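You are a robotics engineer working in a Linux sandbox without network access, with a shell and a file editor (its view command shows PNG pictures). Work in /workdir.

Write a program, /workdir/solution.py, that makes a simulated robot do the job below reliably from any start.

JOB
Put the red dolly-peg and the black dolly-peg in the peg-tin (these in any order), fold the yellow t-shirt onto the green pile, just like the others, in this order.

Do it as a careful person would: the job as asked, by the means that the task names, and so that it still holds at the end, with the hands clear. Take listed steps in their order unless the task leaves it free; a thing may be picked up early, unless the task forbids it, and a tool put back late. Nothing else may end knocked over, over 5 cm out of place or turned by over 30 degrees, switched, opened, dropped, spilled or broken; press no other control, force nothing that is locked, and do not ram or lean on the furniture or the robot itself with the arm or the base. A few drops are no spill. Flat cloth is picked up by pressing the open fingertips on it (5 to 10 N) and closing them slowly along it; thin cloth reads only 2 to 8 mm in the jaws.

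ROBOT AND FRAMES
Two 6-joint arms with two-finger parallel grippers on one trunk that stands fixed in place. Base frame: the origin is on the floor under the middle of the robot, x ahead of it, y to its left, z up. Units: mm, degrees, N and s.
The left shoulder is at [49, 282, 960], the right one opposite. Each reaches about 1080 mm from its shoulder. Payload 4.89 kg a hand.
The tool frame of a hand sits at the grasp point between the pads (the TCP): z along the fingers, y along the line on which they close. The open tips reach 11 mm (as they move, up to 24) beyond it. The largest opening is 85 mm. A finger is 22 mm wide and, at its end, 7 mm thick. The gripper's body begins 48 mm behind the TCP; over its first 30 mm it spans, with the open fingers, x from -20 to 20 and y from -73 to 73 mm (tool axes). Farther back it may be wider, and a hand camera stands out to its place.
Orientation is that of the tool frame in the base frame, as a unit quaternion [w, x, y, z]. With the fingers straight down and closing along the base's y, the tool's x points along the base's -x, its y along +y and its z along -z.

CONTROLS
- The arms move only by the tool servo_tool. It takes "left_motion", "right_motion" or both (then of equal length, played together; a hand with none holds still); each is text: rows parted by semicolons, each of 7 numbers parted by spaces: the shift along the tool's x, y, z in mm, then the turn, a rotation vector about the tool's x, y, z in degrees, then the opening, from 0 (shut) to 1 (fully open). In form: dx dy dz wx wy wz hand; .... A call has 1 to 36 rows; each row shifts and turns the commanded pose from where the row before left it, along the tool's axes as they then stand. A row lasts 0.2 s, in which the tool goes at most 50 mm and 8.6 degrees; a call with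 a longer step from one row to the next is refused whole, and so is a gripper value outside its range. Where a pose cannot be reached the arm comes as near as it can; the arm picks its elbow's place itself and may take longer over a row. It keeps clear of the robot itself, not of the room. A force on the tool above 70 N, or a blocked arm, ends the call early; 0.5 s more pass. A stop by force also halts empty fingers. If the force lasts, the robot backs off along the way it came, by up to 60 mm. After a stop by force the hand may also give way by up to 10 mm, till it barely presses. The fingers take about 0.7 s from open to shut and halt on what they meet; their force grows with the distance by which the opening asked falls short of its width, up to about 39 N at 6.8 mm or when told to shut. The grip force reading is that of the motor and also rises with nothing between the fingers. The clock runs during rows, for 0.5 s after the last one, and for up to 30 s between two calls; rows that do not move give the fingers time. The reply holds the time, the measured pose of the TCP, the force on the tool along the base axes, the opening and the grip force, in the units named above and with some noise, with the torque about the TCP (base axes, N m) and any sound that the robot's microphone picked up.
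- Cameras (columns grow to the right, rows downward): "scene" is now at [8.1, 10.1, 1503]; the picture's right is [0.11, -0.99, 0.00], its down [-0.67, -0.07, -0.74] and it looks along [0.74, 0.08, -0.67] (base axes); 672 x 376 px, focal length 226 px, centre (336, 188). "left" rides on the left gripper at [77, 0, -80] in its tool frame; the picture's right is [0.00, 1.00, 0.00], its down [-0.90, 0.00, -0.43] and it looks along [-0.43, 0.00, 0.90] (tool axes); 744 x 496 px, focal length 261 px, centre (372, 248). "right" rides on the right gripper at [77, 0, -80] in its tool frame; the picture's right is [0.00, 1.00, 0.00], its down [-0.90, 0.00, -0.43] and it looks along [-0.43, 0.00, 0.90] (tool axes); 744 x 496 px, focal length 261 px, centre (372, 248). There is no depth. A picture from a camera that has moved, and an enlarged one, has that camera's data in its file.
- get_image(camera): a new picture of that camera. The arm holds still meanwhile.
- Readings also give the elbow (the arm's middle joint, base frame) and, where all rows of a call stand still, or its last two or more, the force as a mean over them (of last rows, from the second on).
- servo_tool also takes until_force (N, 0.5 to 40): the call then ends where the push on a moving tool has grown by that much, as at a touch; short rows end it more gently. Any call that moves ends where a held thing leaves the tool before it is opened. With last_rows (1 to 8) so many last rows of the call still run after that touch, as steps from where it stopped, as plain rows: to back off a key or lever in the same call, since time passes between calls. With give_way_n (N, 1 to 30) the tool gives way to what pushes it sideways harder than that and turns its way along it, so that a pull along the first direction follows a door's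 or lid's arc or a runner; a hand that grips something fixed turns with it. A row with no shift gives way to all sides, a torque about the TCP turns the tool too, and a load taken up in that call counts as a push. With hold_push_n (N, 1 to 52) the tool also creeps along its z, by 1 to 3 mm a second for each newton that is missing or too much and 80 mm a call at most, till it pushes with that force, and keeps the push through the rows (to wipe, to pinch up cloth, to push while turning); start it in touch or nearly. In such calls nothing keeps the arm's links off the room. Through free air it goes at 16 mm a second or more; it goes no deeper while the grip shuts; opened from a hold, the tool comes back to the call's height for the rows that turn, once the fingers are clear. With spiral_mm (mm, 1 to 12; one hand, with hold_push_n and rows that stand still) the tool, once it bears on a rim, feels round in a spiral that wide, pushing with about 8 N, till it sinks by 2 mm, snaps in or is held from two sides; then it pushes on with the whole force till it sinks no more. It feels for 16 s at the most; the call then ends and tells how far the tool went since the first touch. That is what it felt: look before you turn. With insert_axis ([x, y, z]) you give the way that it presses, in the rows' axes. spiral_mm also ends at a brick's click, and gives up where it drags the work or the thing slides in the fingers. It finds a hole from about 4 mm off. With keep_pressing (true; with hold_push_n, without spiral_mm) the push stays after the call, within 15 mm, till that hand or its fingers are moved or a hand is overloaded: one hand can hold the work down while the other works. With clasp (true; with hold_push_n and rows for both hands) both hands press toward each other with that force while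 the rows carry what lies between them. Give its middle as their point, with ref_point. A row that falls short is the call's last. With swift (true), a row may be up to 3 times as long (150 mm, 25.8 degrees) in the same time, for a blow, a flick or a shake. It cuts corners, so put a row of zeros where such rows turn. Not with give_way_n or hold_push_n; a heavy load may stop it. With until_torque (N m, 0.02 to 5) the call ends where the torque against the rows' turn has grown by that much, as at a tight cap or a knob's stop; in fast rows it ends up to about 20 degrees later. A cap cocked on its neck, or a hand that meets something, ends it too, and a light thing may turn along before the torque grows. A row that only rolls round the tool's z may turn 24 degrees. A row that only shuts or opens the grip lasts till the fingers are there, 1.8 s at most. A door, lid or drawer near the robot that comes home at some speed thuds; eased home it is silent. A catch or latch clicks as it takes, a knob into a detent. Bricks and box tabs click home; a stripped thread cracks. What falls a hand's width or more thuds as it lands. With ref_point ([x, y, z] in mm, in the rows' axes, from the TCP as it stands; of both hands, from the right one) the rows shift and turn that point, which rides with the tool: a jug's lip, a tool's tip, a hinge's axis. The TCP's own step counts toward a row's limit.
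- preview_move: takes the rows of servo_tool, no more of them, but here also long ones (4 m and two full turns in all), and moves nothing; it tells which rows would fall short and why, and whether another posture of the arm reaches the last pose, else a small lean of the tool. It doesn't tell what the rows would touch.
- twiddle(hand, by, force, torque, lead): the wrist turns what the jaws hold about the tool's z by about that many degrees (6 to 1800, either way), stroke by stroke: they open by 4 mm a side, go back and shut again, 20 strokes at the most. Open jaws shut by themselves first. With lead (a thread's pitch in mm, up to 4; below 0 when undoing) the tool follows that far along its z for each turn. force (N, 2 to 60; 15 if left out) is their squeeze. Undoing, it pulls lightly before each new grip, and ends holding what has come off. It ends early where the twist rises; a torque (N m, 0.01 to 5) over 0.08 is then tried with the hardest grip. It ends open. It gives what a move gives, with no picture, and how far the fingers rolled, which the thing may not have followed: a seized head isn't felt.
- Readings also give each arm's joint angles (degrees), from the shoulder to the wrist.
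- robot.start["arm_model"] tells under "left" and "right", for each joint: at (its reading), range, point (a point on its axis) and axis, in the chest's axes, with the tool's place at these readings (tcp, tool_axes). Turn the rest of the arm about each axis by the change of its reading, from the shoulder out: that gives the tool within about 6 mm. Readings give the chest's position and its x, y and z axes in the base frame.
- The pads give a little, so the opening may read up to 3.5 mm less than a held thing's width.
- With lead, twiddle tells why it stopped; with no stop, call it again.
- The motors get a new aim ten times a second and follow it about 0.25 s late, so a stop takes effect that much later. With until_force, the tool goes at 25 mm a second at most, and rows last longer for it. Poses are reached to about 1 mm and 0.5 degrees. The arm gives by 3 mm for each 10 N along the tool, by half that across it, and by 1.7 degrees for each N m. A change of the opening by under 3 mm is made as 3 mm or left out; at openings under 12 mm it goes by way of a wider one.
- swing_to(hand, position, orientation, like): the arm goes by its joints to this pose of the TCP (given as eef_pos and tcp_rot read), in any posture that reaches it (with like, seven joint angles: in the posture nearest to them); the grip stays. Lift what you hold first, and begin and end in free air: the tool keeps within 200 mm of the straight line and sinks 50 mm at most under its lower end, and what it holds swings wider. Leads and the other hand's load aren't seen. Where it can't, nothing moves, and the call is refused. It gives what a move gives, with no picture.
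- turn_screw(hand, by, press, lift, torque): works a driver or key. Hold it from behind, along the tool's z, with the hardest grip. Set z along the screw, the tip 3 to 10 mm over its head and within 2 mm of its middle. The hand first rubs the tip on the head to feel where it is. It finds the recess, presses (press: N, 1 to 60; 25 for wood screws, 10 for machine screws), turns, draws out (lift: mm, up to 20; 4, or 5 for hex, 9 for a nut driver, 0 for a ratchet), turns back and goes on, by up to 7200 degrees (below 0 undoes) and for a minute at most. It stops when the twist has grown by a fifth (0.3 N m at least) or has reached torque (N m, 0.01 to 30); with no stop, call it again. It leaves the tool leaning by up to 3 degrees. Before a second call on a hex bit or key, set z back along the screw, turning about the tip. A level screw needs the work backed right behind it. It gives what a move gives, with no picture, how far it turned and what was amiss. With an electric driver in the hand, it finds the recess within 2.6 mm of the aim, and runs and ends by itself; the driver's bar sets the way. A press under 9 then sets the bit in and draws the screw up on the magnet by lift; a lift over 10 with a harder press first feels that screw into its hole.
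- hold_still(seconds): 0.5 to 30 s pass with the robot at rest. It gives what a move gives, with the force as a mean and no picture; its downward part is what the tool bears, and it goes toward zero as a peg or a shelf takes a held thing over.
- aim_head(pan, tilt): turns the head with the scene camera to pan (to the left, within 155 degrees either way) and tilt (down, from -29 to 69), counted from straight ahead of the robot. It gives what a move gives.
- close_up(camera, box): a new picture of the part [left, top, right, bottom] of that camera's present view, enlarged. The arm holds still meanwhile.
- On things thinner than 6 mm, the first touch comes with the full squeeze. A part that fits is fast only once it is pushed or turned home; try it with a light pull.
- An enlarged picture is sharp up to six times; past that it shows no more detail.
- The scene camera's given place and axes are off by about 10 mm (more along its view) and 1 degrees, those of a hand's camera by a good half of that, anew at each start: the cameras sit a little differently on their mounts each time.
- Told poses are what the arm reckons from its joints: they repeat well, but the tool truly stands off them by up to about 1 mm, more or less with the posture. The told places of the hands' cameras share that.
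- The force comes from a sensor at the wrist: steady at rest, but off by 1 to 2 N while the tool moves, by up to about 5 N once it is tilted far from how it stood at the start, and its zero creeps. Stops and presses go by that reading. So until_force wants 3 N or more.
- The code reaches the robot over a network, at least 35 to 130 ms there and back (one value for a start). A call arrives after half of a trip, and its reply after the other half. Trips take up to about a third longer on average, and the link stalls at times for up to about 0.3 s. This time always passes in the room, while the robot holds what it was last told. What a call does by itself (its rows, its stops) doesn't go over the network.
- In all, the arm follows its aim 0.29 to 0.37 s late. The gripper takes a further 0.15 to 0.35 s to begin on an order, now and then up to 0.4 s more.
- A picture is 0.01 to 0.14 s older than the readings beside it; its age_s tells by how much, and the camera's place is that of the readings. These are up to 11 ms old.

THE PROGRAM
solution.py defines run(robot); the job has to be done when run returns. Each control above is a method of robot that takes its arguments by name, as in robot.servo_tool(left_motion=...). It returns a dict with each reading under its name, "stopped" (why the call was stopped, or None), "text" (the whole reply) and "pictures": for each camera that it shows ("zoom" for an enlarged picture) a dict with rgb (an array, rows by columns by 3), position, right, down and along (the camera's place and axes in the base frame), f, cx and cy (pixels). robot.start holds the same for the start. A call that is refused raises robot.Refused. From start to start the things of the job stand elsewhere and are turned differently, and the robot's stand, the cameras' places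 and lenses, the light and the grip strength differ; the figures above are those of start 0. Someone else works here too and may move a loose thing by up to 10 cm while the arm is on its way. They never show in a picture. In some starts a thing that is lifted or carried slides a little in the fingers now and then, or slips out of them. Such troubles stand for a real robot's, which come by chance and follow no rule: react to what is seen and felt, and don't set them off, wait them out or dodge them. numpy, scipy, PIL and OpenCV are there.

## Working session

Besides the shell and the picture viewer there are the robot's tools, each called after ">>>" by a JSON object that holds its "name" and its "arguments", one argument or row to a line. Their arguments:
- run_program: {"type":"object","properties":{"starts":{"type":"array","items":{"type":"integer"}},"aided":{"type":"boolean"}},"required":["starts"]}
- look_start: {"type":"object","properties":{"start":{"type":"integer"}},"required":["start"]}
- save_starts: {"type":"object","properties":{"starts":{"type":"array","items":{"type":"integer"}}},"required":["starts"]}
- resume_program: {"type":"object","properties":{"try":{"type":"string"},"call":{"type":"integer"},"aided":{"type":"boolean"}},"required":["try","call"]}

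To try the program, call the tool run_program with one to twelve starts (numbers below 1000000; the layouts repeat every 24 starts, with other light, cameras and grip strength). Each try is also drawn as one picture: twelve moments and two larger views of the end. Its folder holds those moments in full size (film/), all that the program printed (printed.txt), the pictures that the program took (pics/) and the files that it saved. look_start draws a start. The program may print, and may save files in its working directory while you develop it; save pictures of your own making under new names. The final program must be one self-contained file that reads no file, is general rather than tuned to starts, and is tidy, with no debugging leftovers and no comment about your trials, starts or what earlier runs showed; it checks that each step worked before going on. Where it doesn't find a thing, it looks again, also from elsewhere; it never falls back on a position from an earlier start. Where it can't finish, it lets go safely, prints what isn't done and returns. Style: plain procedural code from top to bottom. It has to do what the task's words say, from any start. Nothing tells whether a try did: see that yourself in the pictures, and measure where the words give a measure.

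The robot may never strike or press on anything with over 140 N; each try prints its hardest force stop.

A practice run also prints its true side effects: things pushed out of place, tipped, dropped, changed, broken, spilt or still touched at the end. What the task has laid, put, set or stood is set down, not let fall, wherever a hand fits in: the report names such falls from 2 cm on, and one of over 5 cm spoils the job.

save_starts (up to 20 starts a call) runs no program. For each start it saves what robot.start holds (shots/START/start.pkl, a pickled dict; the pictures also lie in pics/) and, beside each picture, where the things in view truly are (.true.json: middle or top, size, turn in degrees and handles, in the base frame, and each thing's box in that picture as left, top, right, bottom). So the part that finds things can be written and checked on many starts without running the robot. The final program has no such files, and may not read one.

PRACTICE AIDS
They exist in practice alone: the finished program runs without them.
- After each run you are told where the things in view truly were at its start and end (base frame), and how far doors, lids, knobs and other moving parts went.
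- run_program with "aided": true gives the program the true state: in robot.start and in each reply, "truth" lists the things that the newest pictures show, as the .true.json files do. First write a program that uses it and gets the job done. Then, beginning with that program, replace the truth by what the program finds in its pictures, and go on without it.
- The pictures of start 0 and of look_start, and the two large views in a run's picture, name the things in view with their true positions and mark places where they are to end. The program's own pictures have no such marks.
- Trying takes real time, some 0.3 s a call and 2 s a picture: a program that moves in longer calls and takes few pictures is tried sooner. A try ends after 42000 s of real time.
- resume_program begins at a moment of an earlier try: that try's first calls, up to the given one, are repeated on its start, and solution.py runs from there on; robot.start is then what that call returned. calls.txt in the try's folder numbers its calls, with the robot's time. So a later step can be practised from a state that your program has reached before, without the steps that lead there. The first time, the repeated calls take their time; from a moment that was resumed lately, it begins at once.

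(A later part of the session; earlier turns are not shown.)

```bash
cd /workdir && cat src/f_pile.py
```

```text
# ---------------------------------------------------------------- sliding and turning the pile

def look_at_pile():
    """Find the pile anew from above; once the shirt covers it, that counts as a part of it, at the offset first seen."""
    def pixels(picture):
        green = morph(colours(picture)["green"] | (S["covered"] & cloth_pixels(picture)), cv2.MORPH_CLOSE, 2)
        return ndimage.binary_fill_holes(green)

    pile = S["pile"].copy()
    for middle in pile[1] + np.array([0.0, 200.0, -200.0]):
        mask = footprint(look_down(middle), pile[5] - 4.0, pixels)
        if mask is not None and mask.sum() * CELL ** 2 > 0.8 * np.prod(BOX_SIZES["green"][:2]):
            middle, length, width, turn = rectangle(outline_of(mask))
            turn = wrap(turn - pile[2], 180 if length > width + 20 else 90)
            if S["covered"]:
                S["offset"] = S["offset"] or (np.clip(to_shirt([*pile[:3], 0.0], middle), -25, 25), np.clip(turn, -8, 8))
                pile[2] += turn - S["offset"][1]
                pile[:2] = to_table([*middle, pile[2], 0.0], -S["offset"][0])
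            else:
                S["offset"] = None
                pile[:5] = *middle, pile[2] + turn, length, width
            S["pile"] = pile
            S.setdefault("home", pile)
            say('pile', pile, [(t['centre'], t['yaw']) for t in LOG['truth'] or [] if 'folded' in t['name']])
            return pile
    raise GiveUp("the pile was not found")


def push_pile(shift, turn):
    """Push the pile with two fingertips low on one of its sides, as nearly by a shift and a turn as that side allows."""
    pile = S["pile"]
    turn = np.clip(turn, -np.linalg.norm(shift) / 6, np.linalg.norm(shift) / 6)
    quarters = round(wrap(heading(shift) - pile[2] - turn / 2) / 90)
    inward = pile[2] + 90 * quarters
    slant = np.clip(wrap(heading(shift) - inward - turn / 2), -26.0, 26.0)
    way = direction(inward + turn / 2 + slant)
    depth, side = pile[3:5][::-1 if quarters % 2 else 1] / 2
    aside = np.clip(-depth * np.tan(np.radians(slant)) - depth ** 2 * np.radians(turn) / (shift @ way), 62 - side, side - 62)
    stations = [(0.0, 28.0, 110.0), (0.0, 28.0, 4.0)] + [(share, 0.0, 4.0) for share in (0.0, 0.25, 0.5, 0.75, 1.0)]
    stations += [(1.0, 26.0, 8.0), (1.0, 30.0, 110.0)]
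    for part, pitch, hand, flip in itertools.product((1.0, 0.5, 0.25), (22.0, 10.0, 0.0), HANDS[::-1], (1, -1)):
        poses = []
        for share, gap, height in stations:
            facing = direction(inward + part * share * turn)
            spot = pile[:2] + part * share * (shift @ way) * way - (depth + 4.0 + gap) * facing + aside * leftward(facing)
            poses.append(tips_at(spot, height, tool(heading(flip * facing), flip * pitch), FULL_OPENING))
        if all(possible(hand, pose, ["tin"]) for pose in poses):
            say('push', part, hand, pitch, flip, shift, turn, slant, aside)
            travel({hand: poses[0], OTHER[hand]: parked(OTHER[hand])})
            move({hand: poses[1:]}, speed=130.0)
            S["pile"] = pile + part * np.array([*(shift @ way) * way, turn, 0, 0, 0])
            return True
    return False


def twisting_way(hand, inward, stroke, pitch, flip):
    """Waypoints on which shut fingertips push low on one side of the pile, near its corner, and go round with it."""
    pile = S["pile"]
    depth, side = pile[3:5][::-1 if round((inward - pile[2]) / 90) % 2 else 1] / 2
    stations = [(0.0, 26.0, 100.0), (0.0, 26.0, 4.0)] + [(share, 0.0, 4.0) for share in np.linspace(0.0, 1.0, 9)]
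    way = []
    for share, gap, height in stations + [(1.0, 24.0, 8.0), (1.0, 28.0, 100.0)]:
        facing = direction(inward + share * (stroke + 3.0 * np.sign(stroke)))
        spot = pile[:2] - (depth + 8.0 + gap) * facing - np.sign(stroke) * (side - 35.0) * leftward(facing)
        way.append(carried(hand, spot, height, tool(heading(flip * facing), flip * pitch), 0.0))
        fingers = way[-1][1][:, 2]
        if not possible(hand, way[-1], ["tin"]) or fingers[:2] @ facing < 0.15 or fingers[2] > -0.77:
            return None
    return way if np.abs(np.diff([posture(hand, *pose[:2])[1] for pose in way])).max() < 90 else None


def turn_pile(turn):
    """Twist the pile on the spot between both hands, by as much of a turn as the arms allow in one stroke.

    The fingers slant, to touch the lowest shirt alone; less so while a hand's camera has to pass over the yellow one."""
    pile = S["pile"]
    pitches = (30.0, 24.0, 18.0) if S["covered"] else (24.0, 18.0)
    for stroke in np.sign(turn) * np.array([size for size in (abs(turn), *range(120, 0, -10)) if size <= min(abs(turn), 120)]):
        for inward in pile[2] + np.arange(0.0, 360.0, 90.0):
            options = [[way for pitch in pitches for flip in (1, -1)
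                        for way in [twisting_way(hand, inward + 90 * (1 - SIDE[hand]), stroke, pitch, flip)] if way] for hand in HANDS]
            for ways in itertools.product(*options):
                if arms_gap(*([arm_balls(hand, *pose[:2]) for pose in way] for hand, way in zip(HANDS, ways))) > 55:
                    say('cage', turn, stroke, wrap(inward), [round(np.degrees(np.arccos(-w[k][1][2, 2]))) for w in ways for k in (2, -3)])
                    travel({hand: way[0] for hand, way in zip(HANDS, ways)})
                    move({hand: way[1:] for hand, way in zip(HANDS, ways)}, speed=130.0)
                    S["pile"] = pile + np.array([0, 0, stroke, 0, 0, 0])
                    return True
    return False


def slide_pile(goal, tolerance):
    """Slide the pile to a goal (x, y, heading); tell whether it stands there."""
    for pushes in range(6):
        pile = look_at_pile()
        if np.linalg.norm(goal[:2] - pile[:2]) < tolerance:
            return True
        if pushes == 5 or not push_pile(goal[:2] - pile[:2], wrap(goal[2] - pile[2])):
            return False


def face_pile(goal):
    """Turn the pile, long turns anticlockwise, till its collars point along a heading; tell whether they do."""
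    for strokes in range(7):
        turn = wrap(goal - S["pile"][2] - 60.0) + 60.0
        if abs(turn) < 8.0:
            return True
        if strokes == 6 or not (turn_pile(turn) or (turn > 120 and turn_pile(turn - 360.0))):
            return False
        look_at_pile()


def make_room():
    """Slide the pile aside if it stands where the shirt is to be spread."""
    pile, y = S["pile"], max(-435.0, S["edges"][1] + 135)
    if pile[1] > y + 35:
        slide_pile(np.array([min(pile[0], S["edges"][0] + 190), y, pile[2]]), 35.0)


def fetch_pile(y):
    """Slide the pile to a y near the table's edge, where both hands reach it, and turn its collars to the robot."""
    slide_pile(np.array([S["edges"][0] + 150, y, S["pile"][2]]), 25.0)
    if not face_pile(180.0) and abs(wrap(S["pile"][2] - 180.0)) > 20:
        raise GiveUp("the pile could not be turned")


def pile_is_home(distance=45.0, turn=25.0):
    home = S.get("home", S["pile"])
    return np.linalg.norm(S["pile"][:2] - home[:2]) < distance and abs(wrap(S["pile"][2] - home[2])) < turn


def return_pile():
    """Turn and slide the pile back to how it stood."""
    look_at_pile()
    for _ in range(2):
        if abs(wrap(S["home"][2] - S["pile"][2])) > 15:
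            face_pile(S["home"][2])
        slide_pile(S["home"], 20.0)
        if pile_is_home(30.0, 18.0):
            return
```

>>> {"name": "run_program", "arguments": {
  "starts": [151,144,163,165,131,158,160,130,146,121,153,142],
  "aided": true
}}

```text
start 151: the program crashed; ended at 114 s after 76 calls; force stops 0; side effects: pw pile was pushed out of place; picture: runs/021_start151/film.png
truly, at the start (base frame, mm): red dolly-peg middle [670.0, -2.0, 748.0], turned 93.0 degrees; peg tin top [1079.0, -347.0, 744.0], turned -82.0 degrees; black dolly-peg middle [789.0, 127.0, 748.0], turned -64.0 degrees; yellow harvest t-shirt middle [862.0, 300.0, 766.0], its own corners (two of the hem, then the upper outer ends) [[880.0, 294.0, 741.0], [844.0, 350.0, 741.0], [821.0, 385.0, 745.0], [930.0, 229.0, 741.0]], the middle of its top edge [858.0, 415.0, 741.0], 24% lying open; folded harvest t-shirt middle [846.0, -330.0, 771.0], turned -102.0 degrees; folded harvest t-shirt middle [844.0, -329.0, 750.0], turned -105.0 degrees
truly, at the end (base frame, mm): red dolly-peg middle [1113.0, -336.0, 752.0], turned -80.0 degrees; peg tin top [1079.0, -347.0, 744.0], turned -82.0 degrees; black dolly-peg middle [1077.0, -342.0, 752.0], turned -82.0 degrees; yellow harvest t-shirt middle [862.0, 300.0, 766.0], its own corners (two of the hem, then the upper outer ends) [[880.0, 294.0, 741.0], [844.0, 350.0, 741.0], [821.0, 385.0, 745.0], [930.0, 229.0, 741.0]], the middle of its top edge [858.0, 415.0, 741.0], 24% lying open; folded harvest t-shirt middle [736.0, -295.0, 771.0], turned -93.0 degrees; folded harvest t-shirt middle [743.0, -297.0, 750.0], turned -96.0 degrees
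['red', 'black']
Traceback (most recent call last):
  File "solution.py", line 1881, in run
    main(_wrap_robot(robot))
    ~~~~^^^^^^^^^^^^^^^^^^^^
  File "solution.py", line 1935, in main
    for n, name in enumerate(ORDER[k]):
                             ~~~~~^^^
KeyError: 15

real 412
Traceback (most recent call last):
  File "solution.py", line 1943, in run
    raise RuntimeError('end of a pile-turning experiment; this is not the program for the job')
RuntimeError: end of a pile-turning experiment; this is not the program for the job

start 144: the program crashed; ended at 93 s after 66 calls; force stops 0; side effects: pw pile was pushed out of place; picture: runs/021_start144/film.png
truly, at the start (base frame, mm): red dolly-peg middle [729.0, 54.0, 748.0], turned 180.0 degrees; peg tin top [1048.0, -340.0, 744.0], turned -94.0 degrees; black dolly-peg middle [738.0, -31.0, 748.0], turned 94.0 degrees; yellow harvest t-shirt middle [835.0, 323.0, 766.0], its own corners (two of the hem, then the upper outer ends) [[850.0, 312.0, 741.0], [835.0, 377.0, 741.0], [825.0, 418.0, 745.0], [876.0, 233.0, 741.0]], the middle of its top edge [869.0, 433.0, 741.0], 24% lying open; folded harvest t-shirt middle [765.0, -362.0, 771.0], turned -101.0 degrees; folded harvest t-shirt middle [763.0, -362.0, 750.0], turned -104.0 degrees
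truly, at the end (base frame, mm): red dolly-peg middle [1066.0, -346.0, 752.0], turned 79.0 degrees; peg tin top [1048.0, -340.0, 744.0], turned -94.0 degrees; black dolly-peg middle [1047.0, -345.0, 752.0], turned 79.0 degrees; yellow harvest t-shirt middle [835.0, 323.0, 766.0], its own corners (two of the hem, then the upper outer ends) [[850.0, 312.0, 741.0], [835.0, 377.0, 741.0], [825.0, 418.0, 745.0], [876.0, 233.0, 741.0]], the middle of its top edge [869.0, 433.0, 741.0], 24% lying open; folded harvest t-shirt middle [751.0, -284.0, 771.0], turned -98.0 degrees; folded harvest t-shirt middle [750.0, -288.0, 750.0], turned -100.0 degrees
['red', 'black']
Traceback (most recent call last):
  File "solution.py", line 1881, in run
    main(_wrap_robot(robot))
    ~~~~^^^^^^^^^^^^^^^^^^^^
  File "solution.py", line 1935, in main
    for n, name in enumerate(ORDER[k]):
                             ~~~~~^^^
KeyError: 23

real 347
Traceback (most recent call last):
  File "solution.py", line 1943, in run
    raise RuntimeError('end of a pile-turning experiment; this is not the program for the job')
RuntimeError: end of a pile-turning experiment; this is not the program for the job

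start 163: the program crashed; ended at 229 s after 142 calls; force stops 0; side effects: pw pile was pushed out of place; picture: runs/021_start163/film.png
truly, at the start (base frame, mm): red dolly-peg middle [722.0, 255.0, 748.0], turned -25.0 degrees; peg tin top [1030.0, -147.0, 744.0], turned -74.0 degrees; black dolly-peg middle [681.0, 389.0, 748.0], turned 162.0 degrees; yellow harvest t-shirt middle [817.0, 544.0, 766.0], its own corners (two of the hem, then the upper outer ends) [[835.0, 537.0, 741.0], [801.0, 595.0, 741.0], [780.0, 631.0, 745.0], [883.0, 470.0, 741.0]], the middle of its top edge [818.0, 659.0, 741.0], 24% lying open; folded harvest t-shirt middle [761.0, -195.0, 771.0], turned -82.0 degrees; folded harvest t-shirt middle [761.0, -187.0, 750.0], turned -85.0 degrees
truly, at the end (base frame, mm): red dolly-peg middle [1037.0, -145.0, 752.0], turned 82.0 degrees; peg tin top [1030.0, -147.0, 744.0], turned -74.0 degrees; black dolly-peg middle [1023.0, -134.0, 752.0], turned -101.0 degrees; yellow harvest t-shirt middle [817.0, 544.0, 766.0], its own corners (two of the hem, then the upper outer ends) [[835.0, 537.0, 741.0], [801.0, 595.0, 741.0], [780.0, 631.0, 745.0], [883.0, 470.0, 741.0]], the middle of its top edge [818.0, 659.0, 741.0], 24% lying open; folded harvest t-shirt middle [733.0, -272.0, 771.0], turned 89.0 degrees; folded harvest t-shirt middle [733.0, -268.0, 750.0], turned 88.0 degrees
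['red', 'black']
real 860
Traceback (most recent call last):
  File "solution.py", line 1943, in run
    raise RuntimeError('end of a pile-turning experiment; this is not the program for the job')
RuntimeError: end of a pile-turning experiment; this is not the program for the job

start 165: the program crashed; ended at 97 s after 66 calls; force stops 0; side effects: none; picture: runs/021_start165/film.png
truly, at the start (base frame, mm): red dolly-peg middle [671.0, -21.0, 748.0], turned 178.0 degrees; peg tin top [1082.0, -327.0, 744.0], turned -115.0 degrees; black dolly-peg middle [741.0, 199.0, 748.0], turned -155.0 degrees; yellow harvest t-shirt middle [817.0, 314.0, 766.0], its own corners (two of the hem, then the upper outer ends) [[835.0, 306.0, 741.0], [801.0, 364.0, 741.0], [779.0, 400.0, 745.0], [884.0, 241.0, 741.0]], the middle of its top edge [817.0, 429.0, 741.0], 24% lying open; folded harvest t-shirt middle [790.0, -252.0, 771.0], turned -65.0 degrees; folded harvest t-shirt middle [786.0, -252.0, 750.0], turned -68.0 degrees
truly, at the end (base frame, mm): red dolly-peg middle [1079.0, -350.0, 752.0], turned -141.0 degrees; peg tin top [1082.0, -327.0, 744.0], turned -115.0 degrees; black dolly-peg middle [1085.0, -319.0, 752.0], turned -143.0 degrees; yellow harvest t-shirt middle [817.0, 314.0, 766.0], its own corners (two of the hem, then the upper outer ends) [[835.0, 306.0, 741.0], [801.0, 364.0, 741.0], [779.0, 400.0, 745.0], [884.0, 241.0, 741.0]], the middle of its top edge [817.0, 429.0, 741.0], 24% lying open; folded harvest t-shirt middle [740.0, -277.0, 771.0], turned -65.0 degrees; folded harvest t-shirt middle [744.0, -276.0, 750.0], turned -67.0 degrees
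['red', 'black']
Traceback (most recent call last):
  File "solution.py", line 1881, in run
    main(_wrap_robot(robot))
    ~~~~^^^^^^^^^^^^^^^^^^^^
  File "solution.py", line 1935, in main
    for n, name in enumerate(ORDER[k]):
                             ~~~~~^^^
KeyError: 6

real 364
Traceback (most recent call last):
  File "solution.py", line 1943, in run
    raise RuntimeError('end of a pile-turning experiment; this is not the program for the job')
RuntimeError: end of a pile-turning experiment; this is not the program for the job

start 131: the program crashed; ended at 111 s after 76 calls; force stops 0; side effects: pw pile was pushed out of place; picture: runs/021_start131/film.png
truly, at the start (base frame, mm): red dolly-peg middle [716.0, 57.0, 748.0], turned 123.0 degrees; peg tin top [1030.0, -445.0, 744.0], turned -123.0 degrees; black dolly-peg middle [650.0, -22.0, 748.0], turned 82.0 degrees; yellow harvest t-shirt middle [851.0, 279.0, 766.0], its own corners (two of the hem, then the upper outer ends) [[866.0, 268.0, 741.0], [849.0, 333.0, 741.0], [838.0, 373.0, 745.0], [893.0, 190.0, 741.0]], the middle of its top edge [882.0, 390.0, 741.0], 24% lying open; folded harvest t-shirt middle [761.0, -395.0, 771.0], turned -88.0 degrees; folded harvest t-shirt middle [760.0, -391.0, 750.0], turned -91.0 degrees
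truly, at the end (base frame, mm): red dolly-peg middle [1035.0, -429.0, 752.0], turned -140.0 degrees; peg tin top [1030.0, -445.0, 744.0], turned -123.0 degrees; black dolly-peg middle [1043.0, -458.0, 752.0], turned -145.0 degrees; yellow harvest t-shirt middle [851.0, 279.0, 766.0], its own corners (two of the hem, then the upper outer ends) [[866.0, 268.0, 741.0], [849.0, 333.0, 741.0], [838.0, 373.0, 745.0], [893.0, 190.0, 741.0]], the middle of its top edge [882.0, 390.0, 741.0], 24% lying open; folded harvest t-shirt middle [745.0, -283.0, 771.0], turned -86.0 degrees; folded harvest t-shirt middle [746.0, -278.0, 750.0], turned -88.0 degrees
['black', 'red']
Traceback (most recent call last):
  File "solution.py", line 1881, in run
    main(_wrap_robot(robot))
    ~~~~^^^^^^^^^^^^^^^^^^^^
  File "solution.py", line 1935, in main
    for n, name in enumerate(ORDER[k]):
                             ~~~~~^^^
KeyError: 8

real 417
Traceback (most recent call last):
  File "solution.py", line 1943, in run
    raise RuntimeError('end of a pile-turning experiment; this is not the program for the job')
RuntimeError: end of a pile-turning experiment; this is not the program for the job

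start 158: the program crashed; ended at 95 s after 67 calls; force stops 0; side effects: pw pile was pushed out of place; picture: runs/021_start158/film.png
truly, at the start (base frame, mm): red dolly-peg middle [680.0, -19.0, 748.0], turned 44.0 degrees; peg tin top [1071.0, -335.0, 744.0], turned -117.0 degrees; black dolly-peg middle [874.0, 99.0, 748.0], turned 173.0 degrees; yellow harvest t-shirt middle [846.0, 325.0, 766.0], its own corners (two of the hem, then the upper outer ends) [[865.0, 322.0, 741.0], [818.0, 370.0, 741.0], [789.0, 400.0, 745.0], [927.0, 269.0, 741.0]], the middle of its top edge [819.0, 436.0, 741.0], 24% lying open; folded harvest t-shirt middle [810.0, -376.0, 771.0], turned -81.0 degrees
truly, at the end (base frame, mm): red dolly-peg middle [1087.0, -361.0, 752.0], turned 46.0 degrees; peg tin top [1071.0, -335.0, 744.0], turned -117.0 degrees; black dolly-peg middle [1068.0, -343.0, 752.0], turned -140.0 degrees; yellow harvest t-shirt middle [846.0, 325.0, 766.0], its own corners (two of the hem, then the upper outer ends) [[865.0, 322.0, 741.0], [818.0, 370.0, 741.0], [789.0, 400.0, 745.0], [927.0, 269.0, 741.0]], the middle of its top edge [819.0, 436.0, 741.0], 24% lying open; folded harvest t-shirt middle [794.0, -281.0, 771.0], turned -79.0 degrees; folded harvest t-shirt middle [794.0, -274.0, 750.0], turned -81.0 degrees
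['red', 'black']
Traceback (most recent call last):
  File "solution.py", line 1881, in run
    main(_wrap_robot(robot))
    ~~~~^^^^^^^^^^^^^^^^^^^^
  File "solution.py", line 1935, in main
    for n, name in enumerate(ORDER[k]):
                             ~~~~~^^^
KeyError: 8

real 375
Traceback (most recent call last):
  File "solution.py", line 1943, in run
    raise RuntimeError('end of a pile-turning experiment; this is not the program for the job')
RuntimeError: end of a pile-turning experiment; this is not the program for the job

start 160: the program crashed; ended at 224 s after 134 calls; force stops 0; side effects: pw pile was pushed out of place; picture: runs/021_start160/film.png
truly, at the start (base frame, mm): red dolly-peg middle [719.0, 212.0, 748.0], turned -1.0 degrees; peg tin top [1043.0, -223.0, 744.0], turned -72.0 degrees; black dolly-peg middle [763.0, 84.0, 748.0], turned -111.0 degrees; yellow harvest t-shirt middle [842.0, 359.0, 766.0], its own corners (two of the hem, then the upper outer ends) [[860.0, 354.0, 741.0], [822.0, 409.0, 741.0], [797.0, 443.0, 745.0], [913.0, 291.0, 741.0]], the middle of its top edge [832.0, 474.0, 741.0], 24% lying open; folded harvest t-shirt middle [793.0, -290.0, 771.0], turned -69.0 degrees; folded harvest t-shirt middle [791.0, -286.0, 750.0], turned -72.0 degrees
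truly, at the end (base frame, mm): red dolly-peg middle [1068.0, -223.0, 752.0], turned -72.0 degrees; peg tin top [1043.0, -223.0, 744.0], turned -72.0 degrees; black dolly-peg middle [1048.0, -235.0, 752.0], turned -75.0 degrees; yellow harvest t-shirt middle [842.0, 359.0, 766.0], its own corners (two of the hem, then the upper outer ends) [[860.0, 354.0, 741.0], [822.0, 409.0, 741.0], [797.0, 443.0, 745.0], [913.0, 291.0, 741.0]], the middle of its top edge [832.0, 474.0, 741.0], 24% lying open; folded harvest t-shirt middle [736.0, -276.0, 771.0], turned 90.0 degrees; folded harvest t-shirt middle [732.0, -275.0, 750.0], turned 88.0 degrees
['red', 'black']
real 838
Traceback (most recent call last):
  File "solution.py", line 1943, in run
    raise RuntimeError('end of a pile-turning experiment; this is not the program for the job')
RuntimeError: end of a pile-turning experiment; this is not the program for the job

start 130: the program crashed; ended at 302 s after 188 calls; force stops 0; side effects: pw pile was pushed out of place; picture: runs/021_start130/film.png
truly, at the start (base frame, mm): red dolly-peg middle [708.0, 195.0, 748.0], turned 50.0 degrees; peg tin top [1075.0, -369.0, 744.0], turned -120.0 degrees; black dolly-peg middle [697.0, -20.0, 748.0], turned 132.0 degrees; yellow harvest t-shirt middle [888.0, 307.0, 766.0], its own corners (two of the hem, then the upper outer ends) [[905.0, 300.0, 741.0], [874.0, 359.0, 741.0], [853.0, 396.0, 745.0], [951.0, 231.0, 741.0]], the middle of its top edge [892.0, 422.0, 741.0], 24% lying open; folded harvest t-shirt middle [784.0, -365.0, 771.0], turned -120.0 degrees; folded harvest t-shirt middle [782.0, -357.0, 750.0], turned -122.0 degrees
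truly, at the end (base frame, mm): red dolly-peg middle [1073.0, -372.0, 752.0], turned 45.0 degrees; peg tin top [1075.0, -369.0, 744.0], turned -120.0 degrees; black dolly-peg middle [1081.0, -392.0, 752.0], turned 45.0 degrees; yellow harvest t-shirt middle [888.0, 307.0, 766.0], its own corners (two of the hem, then the upper outer ends) [[905.0, 300.0, 741.0], [874.0, 359.0, 741.0], [853.0, 396.0, 745.0], [951.0, 231.0, 741.0]], the middle of its top edge [892.0, 422.0, 741.0], 24% lying open; folded harvest t-shirt middle [745.0, -272.0, 771.0], turned 93.0 degrees; folded harvest t-shirt middle [736.0, -273.0, 750.0], turned 91.0 degrees
['black', 'red']
real 1088
Traceback (most recent call last):
  File "solution.py", line 1943, in run
    raise RuntimeError('end of a pile-turning experiment; this is not the program for the job')
RuntimeError: end of a pile-turning experiment; this is not the program for the job

start 146: the program crashed; ended at 217 s after 134 calls; force stops 0; side effects: pw pile was pushed out of place; picture: runs/021_start146/film.png
truly, at the start (base frame, mm): red dolly-peg middle [721.0, 109.0, 748.0], turned -95.0 degrees; peg tin top [1078.0, -333.0, 744.0], turned -104.0 degrees; black dolly-peg middle [657.0, -40.0, 748.0], turned 104.0 degrees; yellow harvest t-shirt middle [783.0, 381.0, 766.0], its own corners (two of the hem, then the upper outer ends) [[798.0, 371.0, 741.0], [778.0, 435.0, 741.0], [765.0, 475.0, 745.0], [830.0, 295.0, 741.0]], the middle of its top edge [808.0, 493.0, 741.0], 24% lying open; folded harvest t-shirt middle [800.0, -304.0, 771.0], turned -87.0 degrees; folded harvest t-shirt middle [800.0, -299.0, 750.0], turned -89.0 degrees
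truly, at the end (base frame, mm): red dolly-peg middle [1093.0, -359.0, 752.0], turned -117.0 degrees; peg tin top [1078.0, -333.0, 744.0], turned -104.0 degrees; black dolly-peg middle [1085.0, -338.0, 752.0], turned -117.0 degrees; yellow harvest t-shirt middle [783.0, 381.0, 766.0], its own corners (two of the hem, then the upper outer ends) [[798.0, 371.0, 741.0], [778.0, 435.0, 741.0], [765.0, 475.0, 745.0], [830.0, 295.0, 741.0]], the middle of its top edge [808.0, 493.0, 741.0], 24% lying open; folded harvest t-shirt middle [733.0, -279.0, 771.0], turned 91.0 degrees; folded harvest t-shirt middle [731.0, -277.0, 750.0], turned 89.0 degrees
['red', 'black']
real 838
Traceback (most recent call last):
  File "solution.py", line 1943, in run
    raise RuntimeError('end of a pile-turning experiment; this is not the program for the job')
RuntimeError: end of a pile-turning experiment; this is not the program for the job

start 121: the program crashed; ended at 104 s after 66 calls; force stops 0; side effects: pw pile was pushed out of place; picture: runs/021_start121/film.png
truly, at the start (base frame, mm): red dolly-peg middle [721.0, 0.0, 748.0], turned 8.0 degrees; peg tin top [1100.0, -369.0, 744.0], turned -96.0 degrees; black dolly-peg middle [698.0, -199.0, 748.0], turned -150.0 degrees; yellow harvest t-shirt middle [828.0, 282.0, 766.0], its own corners (two of the hem, then the upper outer ends) [[847.0, 281.0, 741.0], [797.0, 325.0, 741.0], [765.0, 353.0, 745.0], [913.0, 232.0, 741.0]], the middle of its top edge [792.0, 391.0, 741.0], 24% lying open; folded harvest t-shirt middle [785.0, -456.0, 771.0], turned -75.0 degrees; folded harvest t-shirt middle [784.0, -447.0, 750.0], turned -77.0 degrees
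truly, at the end (base frame, mm): red dolly-peg middle [1112.0, -394.0, 752.0], turned -124.0 degrees; peg tin top [1100.0, -369.0, 744.0], turned -96.0 degrees; black dolly-peg middle [1103.0, -367.0, 752.0], turned 53.0 degrees; yellow harvest t-shirt middle [828.0, 282.0, 766.0], its own corners (two of the hem, then the upper outer ends) [[847.0, 281.0, 741.0], [797.0, 325.0, 741.0], [765.0, 353.0, 745.0], [913.0, 232.0, 741.0]], the middle of its top edge [792.0, 391.0, 741.0], 24% lying open; folded harvest t-shirt middle [746.0, -280.0, 771.0], turned -74.0 degrees; folded harvest t-shirt middle [744.0, -275.0, 750.0], turned -75.0 degrees
['red', 'black']
Traceback (most recent call last):
  File "solution.py", line 1881, in run
    main(_wrap_robot(robot))
    ~~~~^^^^^^^^^^^^^^^^^^^^
  File "solution.py", line 1935, in main
    for n, name in enumerate(ORDER[k]):
                             ~~~~~^^^
KeyError: 13

real 399
Traceback (most recent call last):
  File "solution.py", line 1943, in run
    raise RuntimeError('end of a pile-turning experiment; this is not the program for the job')
RuntimeError: end of a pile-turning experiment; this is not the program for the job

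start 153: the program crashed; ended at 109 s after 71 calls; force stops 0; side effects: pw pile was pushed out of place; picture: runs/021_start153/film.png
truly, at the start (base frame, mm): red dolly-peg middle [680.0, -178.0, 748.0], turned 165.0 degrees; peg tin top [1058.0, -562.0, 744.0], turned -74.0 degrees; black dolly-peg middle [800.0, -306.0, 748.0], turned 20.0 degrees; yellow harvest t-shirt middle [769.0, 73.0, 766.0], its own corners (two of the hem, then the upper outer ends) [[784.0, 61.0, 741.0], [769.0, 126.0, 741.0], [759.0, 167.0, 745.0], [810.0, -17.0, 741.0]], the middle of its top edge [803.0, 182.0, 741.0], 24% lying open
truly, at the end (base frame, mm): red dolly-peg middle [1066.0, -544.0, 752.0], turned 116.0 degrees; peg tin top [1058.0, -562.0, 744.0], turned -74.0 degrees; black dolly-peg middle [1056.0, -563.0, 752.0], turned -64.0 degrees; yellow harvest t-shirt middle [769.0, 73.0, 766.0], its own corners (two of the hem, then the upper outer ends) [[784.0, 61.0, 741.0], [769.0, 126.0, 741.0], [759.0, 167.0, 745.0], [810.0, -17.0, 741.0]], the middle of its top edge [803.0, 182.0, 741.0], 24% lying open; folded harvest t-shirt middle [740.0, -286.0, 771.0], turned -98.0 degrees; folded harvest t-shirt middle [741.0, -291.0, 750.0], turned -98.0 degrees
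['red', 'black']
Traceback (most recent call last):
  File "solution.py", line 1881, in run
    main(_wrap_robot(robot))
    ~~~~^^^^^^^^^^^^^^^^^^^^
  File "solution.py", line 1935, in main
    for n, name in enumerate(ORDER[k]):
                             ~~~~~^^^
KeyError: 13

real 400
Traceback (most recent call last):
  File "solution.py", line 1943, in run
    raise RuntimeError('end of a pile-turning experiment; this is not the program for the job')
RuntimeError: end of a pile-turning experiment; this is not the program for the job

start 142: the program crashed; ended at 236 s after 149 calls; force stops 0; side effects: none; picture: runs/021_start142/film.png
truly, at the start (base frame, mm): red dolly-peg middle [847.0, 186.0, 748.0], turned 1.0 degrees; black dolly-peg middle [707.0, 216.0, 748.0], turned 19.0 degrees; yellow harvest t-shirt middle [848.0, 424.0, 766.0], its own corners (two of the hem, then the upper outer ends) [[864.0, 414.0, 741.0], [840.0, 476.0, 741.0], [825.0, 516.0, 745.0], [900.0, 340.0, 741.0]], the middle of its top edge [867.0, 537.0, 741.0], 24% lying open
truly, at the end (base frame, mm): red dolly-peg middle [1099.0, -216.0, 752.0], turned 72.0 degrees; peg tin top [1074.0, -191.0, 744.0], turned -95.0 degrees; black dolly-peg middle [1087.0, -196.0, 752.0], turned 72.0 degrees; yellow harvest t-shirt middle [848.0, 424.0, 766.0], its own corners (two of the hem, then the upper outer ends) [[864.0, 414.0, 741.0], [840.0, 476.0, 741.0], [825.0, 516.0, 745.0], [900.0, 340.0, 741.0]], the middle of its top edge [867.0, 537.0, 741.0], 24% lying open; folded harvest t-shirt middle [882.0, -243.0, 771.0], turned -81.0 degrees; folded harvest t-shirt middle [884.0, -235.0, 750.0], turned -82.0 degrees
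['red', 'black']
real 900
Traceback (most recent call last):
  File "solution.py", line 1943, in run
    raise RuntimeError('end of a pile-turning experiment; this is not the program for the job')
RuntimeError: end of a pile-turning experiment; this is not the program for the job
```

```bash
cd /workdir && cat dev/u11.py && cat dev/tw.py && grep -n "def layout" -A12 dev/dbg.py
```

```text
import sys; sys.path.insert(0,'dev')
from t8b import *
from scipy.spatial.transform import Rotation
for r in runs(int(sys.argv[1])):
    D=pickle.load(open(f'runs/{r}/pics.pkl','rb')); ps=[p for p in D['pics'] if p['tag']=='touch']
    for p in ps[1::2]:
        g=sorted([t for t in p['truth'] if 'folded' in t['name']],key=lambda t:t['centre'][2])
        if len(g)<2: continue
        out=''
        for h in('left','right'):
            w,x,y,z=p['reply'][h+'_tcp_rot']; R=Rotation.from_quat([x,y,z,w]).as_matrix(); tip=np.array(p['reply'][h+'_eef_pos'])+G['tip_reach'](0.)*R[:,2]
            c=max([tip+s*11*R[:,0] for s in(-1,1)],key=lambda c:c[2])
            out+=' | %s tilt %2.0f z %4.1f'%(h[0],np.degrees(np.arccos(-R[2,2])),c[2]-740)
            for t in g: out+=' (%4.0f %4.0f)'%tuple(G['to_shirt']([*t['centre'][:2],t['yaw']+90,0.],c[:2]))
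            out+=' F%s'%p['reply'][h+'_force']
        print(r[9:].ljust(2),'tw %3.0f'%G['wrap'](g[1]['yaw']-g[0]['yaw']),g[0]['foot_top_z'],out)
import glob,re,sys,numpy as np
wrap=lambda a:(a+180)%360-180
for r in sorted(glob.glob('runs/01[4-9]_*')):
    try: lines=open(r+'/log.txt').read().split('\n')
    except Exception: continue
    last=None; act=None; out=[]; 
    for l in lines:
        l=l.strip()
        if l.startswith('pile '):
            t=eval(l[l.index('] [')+2:]); t=sorted(t,key=lambda a:-a[0][2])
            if len(t)==2:
                h=np.radians(t[0][1]+90); d=np.subtract(t[0][0],t[1][0])[:2]
                s=(wrap(t[0][1]-t[1][1]),d@[np.cos(h),np.sin(h)],d@[-np.sin(h),np.cos(h)])
                if act or last is None: out.append('%s tw%+d (%d,%d)'%(act or '',*np.round(s)))
                last=s
            elif act: out.append(act+' ?')
            act=None
        elif l.startswith('cage '):
            v=l.split(None,4); act='C%d%s'%(float(v[2]),v[4].replace(' ',''))
        elif l.startswith('push '): act='P'
        elif l.startswith('variant '): out.append('\n    '+l[8:])
    if out: print(r[5:],' | '.join(out))
36:def layout(robot):
37-    return min(LAYOUTS, key=lambda k: np.linalg.norm(np.subtract(LAYOUTS[k], robot.start['left_eef_pos'])))
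38-final_run = run
39-def run(robot):
40-    t0 = time.time(); LOG['truth'] = robot.start.get('truth')
41-    try:
42-        main(_wrap_robot(robot))
43-    except Exception:
44-        import traceback; say(traceback.format_exc()); print(traceback.format_exc()[-500:])
45-    finally:
46-        open('log.txt', 'w').write('\n'.join(LOG['lines']) + '\n')
47-        pickle.dump(dict(pics=LOG['pics'], data=LOG['data']), open('pics.pkl', 'wb'))
48-        print('real %.0f' % (time.time() - t0))
```

```bash
cd /workdir && for s in 163 160 130 146 142; do echo == $s; grep -E "variant|cage|pile |push" runs/021_start$s/log.txt | cut -c1-260; done
```

```text
== 163
   pile [753.2, -196.1, 7.9, 217.8, 177.8, 39.7] [([761.0, -195.0, 771.0], -82.0), ([761.0, -187.0, 750.0], -85.0)]
   push 1.0 right 22.0 1 [-13.2, -78.9] -0.1 -17.3 27.8
   pile [748.7, -270.9, 10.6, 218.2, 177.7, 39.7] [([757.0, -269.0, 771.0], -80.0), ([757.0, -260.0, 750.0], -83.0)]
   variant M
   cage 169.4 30.0 -79.4 [21, 21, 21, 21]
   pile [751.9, -270.2, 45.0, 211.6, 176.8, 39.7] [([756.0, -267.0, 771.0], -45.0), ([751.0, -268.0, 750.0], -47.0)]
   cage 135.0 90.0 -135.0 [23, 21, 21, 21]
   pile [748.9, -274.0, 136.6, 210.9, 178.3, 39.7] [([750.0, -271.0, 771.0], 47.0), ([752.0, -276.0, 750.0], 45.0)]
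   cage 43.4 43.4 -133.4 [21, 21, 21, 21]
   pile [743.6, -276.6, 185.0, 213.3, 178.2, 39.7] [([744.0, -274.0, 771.0], 94.0), ([742.0, -278.0, 750.0], 92.0)]
   variant L
   cage 175.0 30.0 -85.0 [21, 21, 21, 21]
   pile [741.8, -281.9, 218.9, 211.2, 178.9, 39.7] [([741.0, -280.0, 771.0], 129.0), ([745.0, -276.0, 750.0], 127.0)]
   cage 141.1 90.0 -141.1 [22, 21, 21, 21]
   pile [742.9, -276.3, 307.6, 209.3, 177.9, 39.7] [([745.0, -278.0, 771.0], -142.0), ([742.0, -281.0, 750.0], -143.0)]
   cage 52.4 52.4 -142.4 [21, 21, 21, 21]
   pile [741.2, -273.2, 362.2, 212.0, 177.4, 39.7] [([747.0, -272.0, 771.0], -88.0), ([754.0, -271.0, 750.0], -89.0)]
   variant N
   cage 177.8 40.0 -87.8 [27, 27, 27, 27]
   pile [741.0, -270.9, 400.4, 210.9, 177.2, 39.7] [([745.0, -268.0, 771.0], -50.0), ([747.0, -267.0, 750.0], -50.0)]
   cage 139.6 90.0 -139.6 [27, 27, 27, 27]
   pile [740.3, -267.2, 481.5, 209.9, 177.9, 39.7] [([742.0, -264.0, 771.0], 31.0), ([747.0, -263.0, 750.0], 30.0)]
   cage 58.5 58.5 -148.5 [26, 27, 27, 27]
   pile [734.5, -274.0, 540.0, 214.7, 178.0, 39.7] [([733.0, -272.0, 771.0], 89.0), ([733.0, -268.0, 750.0], 88.0)]
== 160
   pile [785.4, -293.3, 21.5, 217.8, 177.0, 39.1] [([793.0, -290.0, 771.0], -69.0), ([791.0, -286.0, 750.0], -72.0)]
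   push 1.0 right 0.0 1 [-45.4, 18.3] -2.2 -26.0 26.5
   pile [743.2, -308.4, 27.5, 212.2, 178.0, 39.1] [([747.0, -307.0, 771.0], -62.0), ([751.0, -306.0, 750.0], -65.0)]
   push 1.0 right 22.0 1 [-3.2, 33.4] -5.6 -19.3 44.1
   pile [735.3, -282.5, 26.6, 212.1, 177.4, 39.1] [([739.0, -281.0, 771.0], -64.0), ([742.0, -281.0, 750.0], -66.0)]
   variant M
   cage 153.4 10.0 -63.4 [21, 21, 21, 21]
   pile [735.0, -279.8, 41.5, 211.8, 177.5, 39.1] [([738.0, -277.0, 771.0], -49.0), ([739.0, -277.0, 750.0], -51.0)]
   cage 138.5 90.0 -138.5 [22, 21, 21, 21]
   pile [736.9, -281.9, 135.0, 212.1, 176.8, 39.1] [([737.0, -281.0, 771.0], 44.0), ([736.0, -280.0, 750.0], 42.0)]
   cage 45.0 45.0 -135.0 [21, 21, 21, 21]
   pile [733.7, -284.9, 186.0, 213.3, 178.5, 39.1] [([733.0, -283.0, 771.0], 95.0), ([726.0, -287.0, 750.0], 93.0)]
   variant L
   cage 174.0 30.0 -84.0 [21, 21, 21, 21]
   pile [732.3, -289.3, 220.9, 211.3, 179.6, 39.1] [([731.0, -288.0, 771.0], 131.0), ([730.0, -289.0, 750.0], 128.0)]
   cage 139.1 90.0 -139.1 [22, 21, 21, 21]
   pile [729.6, -284.6, 314.1, 211.8, 178.0, 39.1] [([732.0, -287.0, 771.0], -136.0), ([731.0, -288.0, 750.0], -138.0)]
   cage 45.9 45.9 -135.9 [21, 21, 21, 21]
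   pile [732.5, -280.7, 364.4, 213.3, 178.1, 39.1] [([737.0, -280.0, 771.0], -86.0), ([744.0, -279.0, 750.0], -88.0)]
   variant N
   cage 175.6 30.0 -85.6 [27, 27, 27, 27]
   pile [732.2, -278.6, 394.3, 211.7, 177.1, 39.1] [([736.0, -276.0, 771.0], -56.0), ([739.0, -277.0, 750.0], -58.0)]
   cage 145.7 100.0 -145.7 [28, 27, 27, 27]
   pile [734.4, -274.5, 486.6, 211.0, 177.0, 39.1] [([734.0, -272.0, 771.0], 36.0), ([737.0, -271.0, 750.0], 34.0)]
   cage 53.4 53.4 -143.4 [26, 27, 27, 27]
   pile [736.0, -277.7, 540.0, 212.0, 178.4, 39.1] [([736.0, -276.0, 771.0], 90.0), ([732.0, -275.0, 750.0], 88.0)]
== 130
   pile [778.8, -359.4, -30.0, 213.8, 179.1, 39.5] [([784.0, -365.0, 771.0], -120.0), ([782.0, -357.0, 750.0], -122.0)]
   push 1.0 right 10.0 1 [-38.8, 84.4] -2.6 -26.0 27.6
   pile [715.6, -300.6, -21.8, 212.3, 177.7, 39.5] [([719.0, -304.0, 771.0], -113.0), ([722.0, -299.0, 750.0], -115.0)]
   push 1.0 right 22.0 1 [24.4, 25.6] -5.9 -18.8 44.1
   pile [730.4, -272.7, -22.6, 212.0, 177.6, 39.5] [([734.0, -276.0, 771.0], -113.0), ([736.0, -273.0, 750.0], -115.0)]
   variant L
   cage 202.6 60.0 -112.6 [21, 21, 21, 21]
   pile [733.2, -263.9, 40.4, 211.5, 176.9, 39.5] [([737.0, -263.0, 771.0], -50.0), ([738.0, -264.0, 750.0], -52.0)]
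   cage 139.6 90.0 -139.6 [21, 21, 21, 21]
   pile [735.9, -254.0, 122.5, 211.1, 178.0, 39.5] [([737.0, -253.0, 771.0], 33.0), ([739.0, -251.0, 750.0], 31.0)]
   cage 57.5 57.5 -147.5 [20, 21, 21, 21]
   pile [734.4, -256.4, 183.9, 213.3, 177.9, 39.5] [([733.0, -257.0, 771.0], 94.0), ([727.0, -259.0, 750.0], 92.0)]
   variant M
   cage 176.1 30.0 -86.1 [21, 21, 21, 21]
   pile [734.9, -257.8, 215.9, 212.2, 178.6, 39.5] [([734.0, -258.0, 771.0], 126.0), ([732.0, -258.0, 750.0], 125.0)]
   cage 144.1 100.0 -144.1 [21, 21, 21, 21]
   pile [735.8, -254.3, 310.5, 212.9, 177.8, 39.5] [([738.0, -258.0, 771.0], -141.0), ([736.0, -259.0, 750.0], -142.0)]
   cage 49.5 49.5 -139.5 [21, 21, 21, 21]
   pile [737.3, -249.2, 364.1, 214.2, 177.3, 39.5] [([742.0, -251.0, 771.0], -86.0), ([748.0, -250.0, 750.0], -88.0)]
   variant N
   cage 175.9 40.0 -85.9 [27, 27, 27, 27]
   pile [738.3, -241.4, 402.6, 212.4, 176.8, 39.5] [([741.0, -241.0, 771.0], -49.0), ([743.0, -242.0, 750.0], -50.0)]
   cage 137.4 100.0 -137.4 [27, 27, 27, 24]
   pile [742.1, -218.8, 468.9, 210.6, 178.5, 39.5] [([743.0, -218.0, 771.0], 19.0), ([740.0, -211.0, 750.0], 16.0)]
   cage 71.1 71.1 -161.1 [23, 27, 27, 27]
   pile [740.3, -221.3, 540.0, 215.3, 178.5, 39.5] [([741.0, -222.0, 771.0], 89.0), ([734.0, -219.0, 750.0], 87.0)]
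   pile [740.8, -221.3, 539.6, 214.2, 179.2, 39.5] [([741.0, -222.0, 771.0], 89.0), ([734.0, -219.0, 750.0], 87.0)]
   push 1.0 right 22.0 1 [-0.8, -53.7] 0.4 -0.6 0.1
   pile [744.5, -271.9, 543.0, 213.3, 179.7, 39.5] [([745.0, -272.0, 771.0], 93.0), ([736.0, -273.0, 750.0], 91.0)]
== 146
   pile [789.2, -304.6, 3.6, 222.7, 177.6, 39.8] [([800.0, -304.0, 771.0], -87.0), ([800.0, -299.0, 750.0], -89.0)]
   push 1.0 right 0.0 -1 [-49.2, 29.6] -0.8 -26.0 26.8
   pile [735.2, -304.5, 12.1, 213.1, 178.2, 39.8] [([739.0, -304.0, 771.0], -78.0), ([748.0, -294.0, 750.0], -81.0)]
   push 1.0 right 22.0 1 [4.8, 29.5] -5.0 -18.8 44.5
   pile [733.3, -282.1, 11.7, 213.0, 178.1, 39.8] [([738.0, -281.0, 771.0], -79.0), ([745.0, -272.0, 750.0], -82.0)]
   variant L
   cage 168.3 30.0 -78.3 [21, 21, 16, 16]
   pile [735.1, -278.4, 47.0, 210.6, 177.8, 39.8] [([738.0, -275.0, 771.0], -43.0), ([739.0, -273.0, 750.0], -46.0)]
   cage 133.0 80.0 -133.0 [21, 21, 21, 21]
   pile [738.2, -280.6, 130.9, 210.9, 176.8, 39.8] [([738.0, -279.0, 771.0], 40.0), ([738.0, -277.0, 750.0], 38.0)]
   cage 49.1 49.1 -139.1 [21, 21, 21, 21]
   pile [739.5, -282.1, 183.9, 214.7, 179.4, 39.8] [([739.0, -280.0, 771.0], 94.0), ([730.0, -284.0, 750.0], 92.0)]
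   variant N
   cage 176.1 30.0 -86.1 [27, 27, 27, 27]
   pile [739.4, -284.3, 215.9, 212.2, 179.3, 39.8] [([739.0, -283.0, 771.0], 125.0), ([735.0, -284.0, 750.0], 124.0)]
   cage 144.1 100.0 -144.1 [28, 27, 27, 26]
   pile [738.4, -285.0, 313.1, 211.6, 178.0, 39.8] [([741.0, -287.0, 771.0], -137.0), ([737.0, -286.0, 750.0], -140.0)]
   cage 46.9 46.9 -136.9 [27, 27, 27, 27]
   pile [737.4, -281.8, 364.0, 218.6, 177.5, 39.8] [([744.0, -281.0, 771.0], -87.0), ([746.0, -281.0, 750.0], -90.0)]
   variant M
   cage 176.0 30.0 -86.0 [21, 21, 21, 21]
   pile [740.0, -276.6, 396.1, 211.4, 177.0, 39.8] [([744.0, -273.0, 771.0], -55.0), ([744.0, -277.0, 750.0], -57.0)]
   cage 143.9 90.0 -143.9 [23, 21, 21, 21]
   pile [739.5, -275.8, 481.7, 210.5, 177.4, 39.8] [([739.0, -274.0, 771.0], 31.0), ([743.0, -272.0, 750.0], 28.0)]
   cage 58.3 58.3 -148.3 [21, 21, 21, 21]
   pile [734.0, -281.0, 541.7, 213.5, 178.9, 39.8] [([733.0, -279.0, 771.0], 91.0), ([731.0, -277.0, 750.0], 89.0)]
== 142
   pile [850.9, -239.7, -6.9, 221.1, 178.5, 39.6] [([861.0, -241.0, 771.0], -97.0), ([860.0, -244.0, 750.0], -100.0)]
   variant M
   cage 186.9 40.0 -96.9 [21, 21, 21, 18]
   pile [855.8, -236.6, 39.4, 214.9, 177.3, 39.6] [([862.0, -232.0, 771.0], -52.0), ([857.0, -233.0, 750.0], -54.0)]
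   cage -219.4 -40.0 -50.6 [16, 39, 21, 21]
   pile [856.2, -240.6, -1.2, 223.2, 177.0, 39.6] [([867.0, -240.0, 771.0], -92.0), ([866.0, -241.0, 750.0], -94.0)]
   cage 181.2 30.0 -91.2 [21, 21, 21, 19]
   pile [861.0, -237.2, 34.7, 216.3, 177.2, 39.6] [([867.0, -232.0, 771.0], -56.0), ([864.0, -235.0, 750.0], -58.0)]
   cage -214.7 -30.0 -55.3 [21, 38, 21, 21]
   pile [859.5, -240.1, 4.4, 224.0, 176.4, 39.6] [([870.0, -239.0, 771.0], -87.0), ([872.0, -234.0, 750.0], -88.0)]
   cage 175.6 20.0 -85.6 [21, 21, 21, 19]
   pile [863.2, -237.0, 29.8, 216.5, 177.8, 39.6] [([871.0, -233.0, 771.0], -61.0), ([868.0, -235.0, 750.0], -62.0)]
   cage -209.8 -20.0 -60.2 [21, 36, 21, 21]
   pile [861.9, -239.9, 8.2, 222.6, 177.7, 39.6] [([873.0, -238.0, 771.0], -82.0), ([874.0, -230.0, 750.0], -83.0)]
   pile [863.1, -240.3, 8.8, 223.5, 177.3, 39.6] [([873.0, -238.0, 771.0], -82.0), ([874.0, -230.0, 750.0], -83.0)]
   variant N
   pile [863.1, -240.2, 8.6, 223.4, 177.4, 39.6] [([873.0, -238.0, 771.0], -82.0), ([874.0, -230.0, 750.0], -83.0)]
   variant L
   cage 171.4 20.0 -81.4 [21, 21, 21, 20]
   pile [865.8, -238.0, 30.1, 216.1, 176.9, 39.6] [([874.0, -234.0, 771.0], -61.0), ([872.0, -236.0, 750.0], -62.0)]
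   cage -210.1 -20.0 -59.9 [21, 36, 21, 21]
   pile [865.8, -242.9, 11.7, 222.1, 176.9, 39.6] [([876.0, -240.0, 771.0], -79.0), ([877.0, -232.0, 750.0], -80.0)]
   cage 168.3 20.0 -78.3 [21, 21, 21, 20]
   pile [870.2, -239.9, 34.3, 215.6, 176.9, 39.6] [([876.0, -235.0, 771.0], -57.0), ([874.0, -237.0, 750.0], -58.0)]
   cage -214.3 -20.0 -55.7 [21, 34, 21, 21]
   pile [870.3, -244.3, 15.7, 220.4, 176.7, 39.6] [([880.0, -241.0, 771.0], -75.0), ([881.0, -234.0, 750.0], -76.0)]
   cage 164.3 10.0 -74.3 [21, 21, 21, 20]
   pile [871.8, -241.9, 28.0, 217.1, 176.7, 39.6] [([880.0, -238.0, 771.0], -63.0), ([879.0, -240.0, 750.0], -65.0)]
   cage -208.0 -20.0 -62.0 [21, 40, 21, 21]
   pile [871.6, -244.7, 10.0, 222.6, 177.5, 39.6] [([882.0, -243.0, 771.0], -81.0), ([884.0, -235.0, 750.0], -82.0)]
   pile [871.5, -245.1, 10.4, 222.4, 177.5, 39.6] [([882.0, -243.0, 771.0], -81.0), ([884.0, -235.0, 750.0], -82.0)]
```

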